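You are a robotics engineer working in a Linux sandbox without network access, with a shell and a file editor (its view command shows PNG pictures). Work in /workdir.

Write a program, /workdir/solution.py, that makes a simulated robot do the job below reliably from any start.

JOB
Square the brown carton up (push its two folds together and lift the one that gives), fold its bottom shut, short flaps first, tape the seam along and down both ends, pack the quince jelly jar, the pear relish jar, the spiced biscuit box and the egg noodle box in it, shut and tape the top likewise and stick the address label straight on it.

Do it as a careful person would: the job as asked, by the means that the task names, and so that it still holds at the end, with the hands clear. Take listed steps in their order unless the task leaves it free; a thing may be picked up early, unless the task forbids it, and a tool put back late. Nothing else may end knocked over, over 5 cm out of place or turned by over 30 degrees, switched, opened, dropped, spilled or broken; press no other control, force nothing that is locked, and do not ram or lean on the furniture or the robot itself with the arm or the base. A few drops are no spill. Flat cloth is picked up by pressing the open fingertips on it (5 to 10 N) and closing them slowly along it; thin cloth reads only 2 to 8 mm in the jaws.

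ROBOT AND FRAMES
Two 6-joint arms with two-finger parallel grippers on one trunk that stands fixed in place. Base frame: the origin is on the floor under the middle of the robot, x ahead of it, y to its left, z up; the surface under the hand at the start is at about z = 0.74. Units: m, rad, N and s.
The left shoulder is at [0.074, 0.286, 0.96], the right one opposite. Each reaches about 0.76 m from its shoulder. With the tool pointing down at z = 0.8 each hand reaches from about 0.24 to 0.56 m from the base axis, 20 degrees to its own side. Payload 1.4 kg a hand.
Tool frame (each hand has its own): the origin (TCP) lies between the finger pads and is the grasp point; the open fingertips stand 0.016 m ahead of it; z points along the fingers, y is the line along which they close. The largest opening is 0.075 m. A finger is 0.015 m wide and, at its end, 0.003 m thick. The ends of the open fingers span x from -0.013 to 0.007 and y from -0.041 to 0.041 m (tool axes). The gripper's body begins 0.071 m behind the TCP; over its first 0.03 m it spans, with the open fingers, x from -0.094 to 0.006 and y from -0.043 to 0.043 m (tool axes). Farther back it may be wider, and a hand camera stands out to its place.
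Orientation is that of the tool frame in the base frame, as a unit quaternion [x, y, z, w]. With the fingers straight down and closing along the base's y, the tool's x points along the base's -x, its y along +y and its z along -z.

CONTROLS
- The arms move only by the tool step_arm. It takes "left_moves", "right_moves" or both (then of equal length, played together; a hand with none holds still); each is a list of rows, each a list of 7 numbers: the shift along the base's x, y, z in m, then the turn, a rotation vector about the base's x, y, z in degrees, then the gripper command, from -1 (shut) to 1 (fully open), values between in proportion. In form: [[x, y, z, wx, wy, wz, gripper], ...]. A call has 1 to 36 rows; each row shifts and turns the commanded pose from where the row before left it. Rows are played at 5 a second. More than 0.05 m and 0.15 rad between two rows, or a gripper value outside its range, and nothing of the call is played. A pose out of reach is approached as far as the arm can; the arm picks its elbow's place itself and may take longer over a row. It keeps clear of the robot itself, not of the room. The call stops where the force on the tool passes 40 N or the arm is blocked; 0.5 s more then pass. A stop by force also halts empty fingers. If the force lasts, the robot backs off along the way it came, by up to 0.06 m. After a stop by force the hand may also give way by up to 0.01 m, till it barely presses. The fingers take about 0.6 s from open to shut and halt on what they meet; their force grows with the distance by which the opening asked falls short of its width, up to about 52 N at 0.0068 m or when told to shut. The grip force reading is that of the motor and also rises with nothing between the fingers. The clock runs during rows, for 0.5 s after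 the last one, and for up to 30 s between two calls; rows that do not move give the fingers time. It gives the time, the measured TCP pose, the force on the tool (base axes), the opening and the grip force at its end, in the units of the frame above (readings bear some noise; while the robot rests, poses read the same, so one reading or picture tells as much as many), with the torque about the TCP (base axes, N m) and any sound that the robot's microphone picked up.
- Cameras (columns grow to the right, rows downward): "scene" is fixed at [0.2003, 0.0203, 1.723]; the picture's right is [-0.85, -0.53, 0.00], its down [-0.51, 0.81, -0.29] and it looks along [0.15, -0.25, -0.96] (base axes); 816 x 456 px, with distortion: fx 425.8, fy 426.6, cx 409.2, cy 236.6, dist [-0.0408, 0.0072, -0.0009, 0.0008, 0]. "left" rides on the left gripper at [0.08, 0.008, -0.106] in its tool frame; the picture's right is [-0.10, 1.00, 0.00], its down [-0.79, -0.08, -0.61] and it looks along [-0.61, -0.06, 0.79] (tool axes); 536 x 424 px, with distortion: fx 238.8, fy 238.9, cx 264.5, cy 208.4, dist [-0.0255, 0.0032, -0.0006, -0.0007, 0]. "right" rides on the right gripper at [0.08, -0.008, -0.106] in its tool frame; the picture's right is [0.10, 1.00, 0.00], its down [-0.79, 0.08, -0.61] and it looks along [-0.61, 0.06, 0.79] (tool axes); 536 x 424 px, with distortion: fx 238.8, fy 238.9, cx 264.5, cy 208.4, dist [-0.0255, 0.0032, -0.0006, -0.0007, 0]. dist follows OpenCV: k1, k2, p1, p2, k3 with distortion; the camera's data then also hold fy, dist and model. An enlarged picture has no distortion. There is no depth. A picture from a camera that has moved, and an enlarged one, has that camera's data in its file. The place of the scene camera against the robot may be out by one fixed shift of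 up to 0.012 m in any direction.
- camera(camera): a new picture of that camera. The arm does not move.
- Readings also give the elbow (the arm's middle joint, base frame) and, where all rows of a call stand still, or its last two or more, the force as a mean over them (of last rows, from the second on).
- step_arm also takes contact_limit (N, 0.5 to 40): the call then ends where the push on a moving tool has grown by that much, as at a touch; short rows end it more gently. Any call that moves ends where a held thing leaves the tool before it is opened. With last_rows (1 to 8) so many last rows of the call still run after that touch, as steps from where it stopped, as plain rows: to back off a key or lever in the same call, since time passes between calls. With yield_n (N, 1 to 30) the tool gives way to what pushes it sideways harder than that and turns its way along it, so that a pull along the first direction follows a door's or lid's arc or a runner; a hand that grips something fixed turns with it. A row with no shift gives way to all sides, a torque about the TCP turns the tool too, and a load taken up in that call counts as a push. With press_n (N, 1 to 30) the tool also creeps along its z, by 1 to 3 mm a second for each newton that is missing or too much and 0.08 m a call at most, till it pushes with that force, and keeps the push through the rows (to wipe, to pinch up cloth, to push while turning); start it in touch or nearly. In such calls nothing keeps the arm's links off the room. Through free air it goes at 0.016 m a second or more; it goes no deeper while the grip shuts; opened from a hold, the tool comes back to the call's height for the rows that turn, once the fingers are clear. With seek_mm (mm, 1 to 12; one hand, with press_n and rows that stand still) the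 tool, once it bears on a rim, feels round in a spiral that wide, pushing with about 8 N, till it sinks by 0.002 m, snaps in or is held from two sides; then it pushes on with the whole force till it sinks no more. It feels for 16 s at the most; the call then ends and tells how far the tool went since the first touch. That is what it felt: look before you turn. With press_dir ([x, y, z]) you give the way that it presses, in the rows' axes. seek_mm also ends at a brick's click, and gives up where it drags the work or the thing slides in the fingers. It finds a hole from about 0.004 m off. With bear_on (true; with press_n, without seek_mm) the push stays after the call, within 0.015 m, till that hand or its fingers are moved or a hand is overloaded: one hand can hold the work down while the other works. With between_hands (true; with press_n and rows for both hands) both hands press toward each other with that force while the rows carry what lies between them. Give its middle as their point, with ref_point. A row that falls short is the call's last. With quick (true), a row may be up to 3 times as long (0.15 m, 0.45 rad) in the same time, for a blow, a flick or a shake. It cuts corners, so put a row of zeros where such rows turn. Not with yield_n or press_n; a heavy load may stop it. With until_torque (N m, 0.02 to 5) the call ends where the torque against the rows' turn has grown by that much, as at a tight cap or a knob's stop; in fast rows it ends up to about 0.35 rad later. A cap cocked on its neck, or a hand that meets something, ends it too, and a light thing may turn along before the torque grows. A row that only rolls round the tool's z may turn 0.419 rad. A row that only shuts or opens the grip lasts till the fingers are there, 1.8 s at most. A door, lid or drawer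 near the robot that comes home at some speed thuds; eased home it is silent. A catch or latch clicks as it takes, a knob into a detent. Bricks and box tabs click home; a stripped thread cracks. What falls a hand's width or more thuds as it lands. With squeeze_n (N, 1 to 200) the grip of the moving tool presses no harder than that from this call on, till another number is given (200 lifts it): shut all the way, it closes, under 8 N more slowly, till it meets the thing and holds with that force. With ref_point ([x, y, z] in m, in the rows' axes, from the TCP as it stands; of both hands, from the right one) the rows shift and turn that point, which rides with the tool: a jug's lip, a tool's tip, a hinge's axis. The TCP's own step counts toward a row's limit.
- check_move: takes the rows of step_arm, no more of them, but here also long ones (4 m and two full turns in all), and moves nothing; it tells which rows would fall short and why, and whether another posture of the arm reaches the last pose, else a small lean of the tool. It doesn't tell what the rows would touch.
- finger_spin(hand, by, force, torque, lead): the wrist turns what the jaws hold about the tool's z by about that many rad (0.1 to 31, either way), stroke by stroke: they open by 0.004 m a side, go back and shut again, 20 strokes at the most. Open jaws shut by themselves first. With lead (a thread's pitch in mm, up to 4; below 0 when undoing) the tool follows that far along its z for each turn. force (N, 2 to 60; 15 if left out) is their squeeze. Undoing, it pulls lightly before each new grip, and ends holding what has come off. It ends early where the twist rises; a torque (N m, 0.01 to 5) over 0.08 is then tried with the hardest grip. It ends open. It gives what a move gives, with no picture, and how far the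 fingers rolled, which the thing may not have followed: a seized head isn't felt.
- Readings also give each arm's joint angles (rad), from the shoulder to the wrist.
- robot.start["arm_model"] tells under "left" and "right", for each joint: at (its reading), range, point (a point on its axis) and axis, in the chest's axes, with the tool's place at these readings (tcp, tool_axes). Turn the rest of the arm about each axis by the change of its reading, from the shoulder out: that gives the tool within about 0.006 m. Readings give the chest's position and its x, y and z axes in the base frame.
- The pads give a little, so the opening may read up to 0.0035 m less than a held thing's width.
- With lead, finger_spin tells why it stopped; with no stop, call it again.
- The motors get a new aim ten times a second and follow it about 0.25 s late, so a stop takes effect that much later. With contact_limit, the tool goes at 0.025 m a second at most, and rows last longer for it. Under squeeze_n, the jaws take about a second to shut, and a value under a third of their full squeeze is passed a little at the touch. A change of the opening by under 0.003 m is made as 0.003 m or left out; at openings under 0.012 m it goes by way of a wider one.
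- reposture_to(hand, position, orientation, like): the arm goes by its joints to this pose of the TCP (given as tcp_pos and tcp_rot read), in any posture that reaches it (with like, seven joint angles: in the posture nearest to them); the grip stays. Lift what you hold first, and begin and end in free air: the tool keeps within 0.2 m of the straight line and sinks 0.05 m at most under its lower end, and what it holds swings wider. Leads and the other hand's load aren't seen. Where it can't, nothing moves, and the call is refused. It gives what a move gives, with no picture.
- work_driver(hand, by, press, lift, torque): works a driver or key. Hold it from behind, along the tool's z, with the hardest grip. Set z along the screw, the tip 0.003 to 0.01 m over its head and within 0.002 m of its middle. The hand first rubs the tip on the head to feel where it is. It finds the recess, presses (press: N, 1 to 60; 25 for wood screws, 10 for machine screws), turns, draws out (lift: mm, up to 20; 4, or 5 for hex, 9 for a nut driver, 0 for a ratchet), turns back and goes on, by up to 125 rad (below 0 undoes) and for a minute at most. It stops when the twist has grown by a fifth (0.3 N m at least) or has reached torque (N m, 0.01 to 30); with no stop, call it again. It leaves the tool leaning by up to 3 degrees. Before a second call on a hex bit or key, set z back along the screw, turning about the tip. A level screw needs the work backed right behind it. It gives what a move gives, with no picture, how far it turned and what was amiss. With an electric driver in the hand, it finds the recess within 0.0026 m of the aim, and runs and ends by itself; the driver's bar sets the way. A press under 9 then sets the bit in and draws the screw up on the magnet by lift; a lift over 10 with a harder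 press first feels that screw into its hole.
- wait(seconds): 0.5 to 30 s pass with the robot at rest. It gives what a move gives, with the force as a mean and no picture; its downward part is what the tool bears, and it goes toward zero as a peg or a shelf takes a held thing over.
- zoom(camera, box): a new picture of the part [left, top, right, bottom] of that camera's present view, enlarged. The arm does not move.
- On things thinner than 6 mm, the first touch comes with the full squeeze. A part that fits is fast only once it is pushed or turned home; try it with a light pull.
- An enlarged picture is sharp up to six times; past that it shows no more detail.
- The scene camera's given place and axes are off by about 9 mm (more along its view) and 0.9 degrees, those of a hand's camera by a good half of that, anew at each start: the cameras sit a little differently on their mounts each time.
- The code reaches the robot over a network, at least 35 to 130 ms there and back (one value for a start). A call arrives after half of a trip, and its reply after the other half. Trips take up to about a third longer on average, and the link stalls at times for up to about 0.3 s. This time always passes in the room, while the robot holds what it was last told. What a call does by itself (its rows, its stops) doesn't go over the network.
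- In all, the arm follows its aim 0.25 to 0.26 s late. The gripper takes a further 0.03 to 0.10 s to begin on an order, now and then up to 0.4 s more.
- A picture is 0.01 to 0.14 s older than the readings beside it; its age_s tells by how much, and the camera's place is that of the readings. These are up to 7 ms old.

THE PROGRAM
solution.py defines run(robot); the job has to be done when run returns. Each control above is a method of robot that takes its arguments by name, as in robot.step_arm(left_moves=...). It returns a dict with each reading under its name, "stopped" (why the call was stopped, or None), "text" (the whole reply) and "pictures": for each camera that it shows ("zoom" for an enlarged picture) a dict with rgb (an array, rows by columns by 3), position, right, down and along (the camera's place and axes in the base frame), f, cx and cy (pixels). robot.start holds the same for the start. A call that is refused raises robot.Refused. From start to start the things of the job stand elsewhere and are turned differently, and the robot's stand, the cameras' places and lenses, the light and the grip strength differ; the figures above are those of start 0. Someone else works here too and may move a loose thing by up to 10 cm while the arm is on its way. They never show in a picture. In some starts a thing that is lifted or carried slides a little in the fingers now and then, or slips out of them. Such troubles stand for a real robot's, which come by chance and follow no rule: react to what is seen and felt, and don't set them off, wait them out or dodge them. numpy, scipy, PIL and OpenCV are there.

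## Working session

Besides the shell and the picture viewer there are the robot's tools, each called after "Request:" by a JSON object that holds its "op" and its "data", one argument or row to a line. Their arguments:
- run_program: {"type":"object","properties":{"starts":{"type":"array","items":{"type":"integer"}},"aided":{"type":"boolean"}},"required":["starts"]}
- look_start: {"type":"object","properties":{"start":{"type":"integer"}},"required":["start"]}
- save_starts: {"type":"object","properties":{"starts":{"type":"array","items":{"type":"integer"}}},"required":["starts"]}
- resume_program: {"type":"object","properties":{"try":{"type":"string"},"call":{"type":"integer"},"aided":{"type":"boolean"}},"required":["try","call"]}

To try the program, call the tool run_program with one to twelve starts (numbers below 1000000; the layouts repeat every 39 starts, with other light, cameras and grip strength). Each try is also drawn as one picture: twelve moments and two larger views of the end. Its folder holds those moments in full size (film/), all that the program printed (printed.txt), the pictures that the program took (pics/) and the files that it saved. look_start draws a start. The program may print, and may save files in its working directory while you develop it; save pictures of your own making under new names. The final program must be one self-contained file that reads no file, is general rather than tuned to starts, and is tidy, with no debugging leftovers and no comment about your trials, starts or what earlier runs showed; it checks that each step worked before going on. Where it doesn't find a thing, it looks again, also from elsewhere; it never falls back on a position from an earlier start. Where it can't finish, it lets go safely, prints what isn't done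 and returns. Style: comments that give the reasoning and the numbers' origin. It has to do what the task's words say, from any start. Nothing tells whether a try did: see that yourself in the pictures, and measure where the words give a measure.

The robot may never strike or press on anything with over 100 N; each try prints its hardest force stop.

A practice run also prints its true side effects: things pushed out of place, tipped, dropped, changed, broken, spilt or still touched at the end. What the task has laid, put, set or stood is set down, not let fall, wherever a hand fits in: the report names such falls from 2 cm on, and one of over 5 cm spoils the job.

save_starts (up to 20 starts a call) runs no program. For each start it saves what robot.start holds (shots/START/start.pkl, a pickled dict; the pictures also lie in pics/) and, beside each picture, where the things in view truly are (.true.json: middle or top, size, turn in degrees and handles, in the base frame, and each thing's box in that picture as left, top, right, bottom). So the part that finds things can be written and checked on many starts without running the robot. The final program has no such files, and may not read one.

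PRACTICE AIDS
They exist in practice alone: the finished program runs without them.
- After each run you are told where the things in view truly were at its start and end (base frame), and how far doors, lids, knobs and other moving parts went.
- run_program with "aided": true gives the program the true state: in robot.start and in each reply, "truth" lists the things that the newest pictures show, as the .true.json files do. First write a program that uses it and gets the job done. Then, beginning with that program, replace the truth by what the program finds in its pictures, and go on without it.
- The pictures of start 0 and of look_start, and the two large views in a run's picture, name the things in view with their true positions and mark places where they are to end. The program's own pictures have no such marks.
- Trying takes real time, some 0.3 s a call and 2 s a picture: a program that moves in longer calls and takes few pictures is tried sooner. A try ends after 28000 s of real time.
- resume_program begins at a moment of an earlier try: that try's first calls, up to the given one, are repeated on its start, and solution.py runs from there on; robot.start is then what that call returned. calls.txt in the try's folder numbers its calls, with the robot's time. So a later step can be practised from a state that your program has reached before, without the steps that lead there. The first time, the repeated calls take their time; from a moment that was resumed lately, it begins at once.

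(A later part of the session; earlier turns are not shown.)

```bash
cd /workdir; ls; cmp final_061.py.keep runs/061_start212/solution.py && echo same; wc -l final_061.py.keep solution.py
```

```text
__pycache__
dev.py
exp
final_057.py.keep
final_061.py.keep
mk.sh
mkd.sh
pics
runs
shots
solution.py
src
src_061.keep
start0
tools
view
same
  3074 final_061.py.keep
  3391 solution.py
  6465 total
```

```bash
cd /workdir; cp final_061.py.keep solution.py && cmp solution.py runs/061_start212/solution.py && echo restored
python3 -m py_compile solution.py && echo compiles
grep -nE "^(import|from) " solution.py
echo ---; grep -nE "open\(|pickle|imwrite|np\.load|np\.save|truth|\.save\(|os\.|sys\." solution.py | head -20
echo ---; grep -niE "start [0-9]+|layout|trial|earlier run|debug|TODO|run 0[0-9]" solution.py | head -20
echo ---; sed -n 1,45p solution.py; tail -60 solution.py
```

```text
restored
compiles
7:import contextlib
8:import copy
9:import functools
10:import itertools
11:import math
13:import cv2
14:import numpy as np
15:from scipy.optimize import least_squares
16:from scipy.spatial.transform import Rotation
---
---
---
"""Square a flat carton up, fold and tape its bottom, pack it, fold and tape its top, and label it.

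The cameras and the arms' joint offsets are calibrated first. All things are then found, and
followed throughout, by fitting their outlines to the pictures. Every step checks its result, and
one that breaks off is begun again from the state that the cameras then show.
"""
import contextlib
import copy
import functools
import itertools
import math

import cv2
import numpy as np
from scipy.optimize import least_squares
from scipy.spatial.transform import Rotation

X, Y, Z = np.eye(3)
TABLE = 0.74
BOARD = TABLE + 0.008  # top of the two wooden boards


class Trouble(Exception):
    """Something has not worked; the text says what."""


class Stopped(Trouble):
    """The robot has broken off a move."""


# ---------------------------------------------------------------- geometry

def vec(*values):
    return np.array(values, float)


def norm(v):
    return float(np.linalg.norm(v))


def unit(v):
    return np.asarray(v, float) / np.linalg.norm(v)


def cross(a, b):
    # The jaws get a second to show if they still hold their load.
    with contextlib.suppress(Stopped):
        rig.play({arm: [arm.q] * 5 for arm in rig.arms},
                 grips={arm: min(WIDEST, arm.width + 0.014) for arm in rig.arms if not arm.load})
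    for arm in rig.arms:
        arm.pinch = None
        if lost_load(arm):
            thing, fell = arm.load, arm.pose @ arm.hold
            thing.pose = level(*fell.p[:2], heading(fell.R[:, 0]), thing.floor)
            arm.carry(None)
            thing.astray = True
            if thing in shop.goods and shop.carton.under(fell.p) and fell.p[2] < shop.carton.pose.p[2] + FLAP:
                print(f"{thing.name} has fallen into the carton")
                thing.pose = None
    for arm in sorted(rig.arms, key=lambda arm: -arm.pose.p[2]):
        shop.back_off(arm)
    for arm in sorted(rig.arms, key=lambda arm: bool(arm.load)):
        if arm.load and arm.source:
            set_down(shop, arm, arm.source)
        shop.park(arm)


def take_stock(shop):
    """Look at all that a trouble may have changed."""
    if shop.carton:
        free = [arm for arm in shop.rig.arms if not arm.load]
        skew = 0.01 if shop.carton.floored else 5
        shop.see_carton(*free, guesses=shop.maybe, shift=0.015, skew=skew, **dict.fromkeys(SIDES, 6))
        if free:
            shop.face(free[0], shop.carton.pose.p, 0.2)
        shop.see_carton(*free, guesses=[shop.carton, *(guess.but(pose=shop.carton.pose) for guess in shop.maybe
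                                                       if guess.lying == shop.carton.lying)], skew=skew, **dict.fromkeys(SIDES, 6))
        find_goods(shop)
        park_both(shop)


def carry_out(shop, step):
    """Do a step, again if need be; True if it has worked."""
    shop.maybe, shop.shunned = [], []
    for attempt in range(ATTEMPTS):
        try:
            if attempt:
                clear_hands(shop)
                take_stock(shop)
            step(shop)
            return True
        except Exception as trouble:  # a Trouble, a refused call, or a state that the step has no answer to
            print(f"{step.__name__}: {trouble}")
            shop.shunned += [(arm, arm.q) for arm in shop.rig.arms if isinstance(trouble, Stopped)]
    return False


def run(robot):
    shop = Shop(robot)
    for number, (_, job_steps) in enumerate(JOB):
        if not all(carry_out(shop, step) for step in job_steps):
            print("Not done:", "; ".join(name for name, _ in JOB[number:]))
            carry_out(shop, clear_hands)
            return
    print("The job is done.")
```

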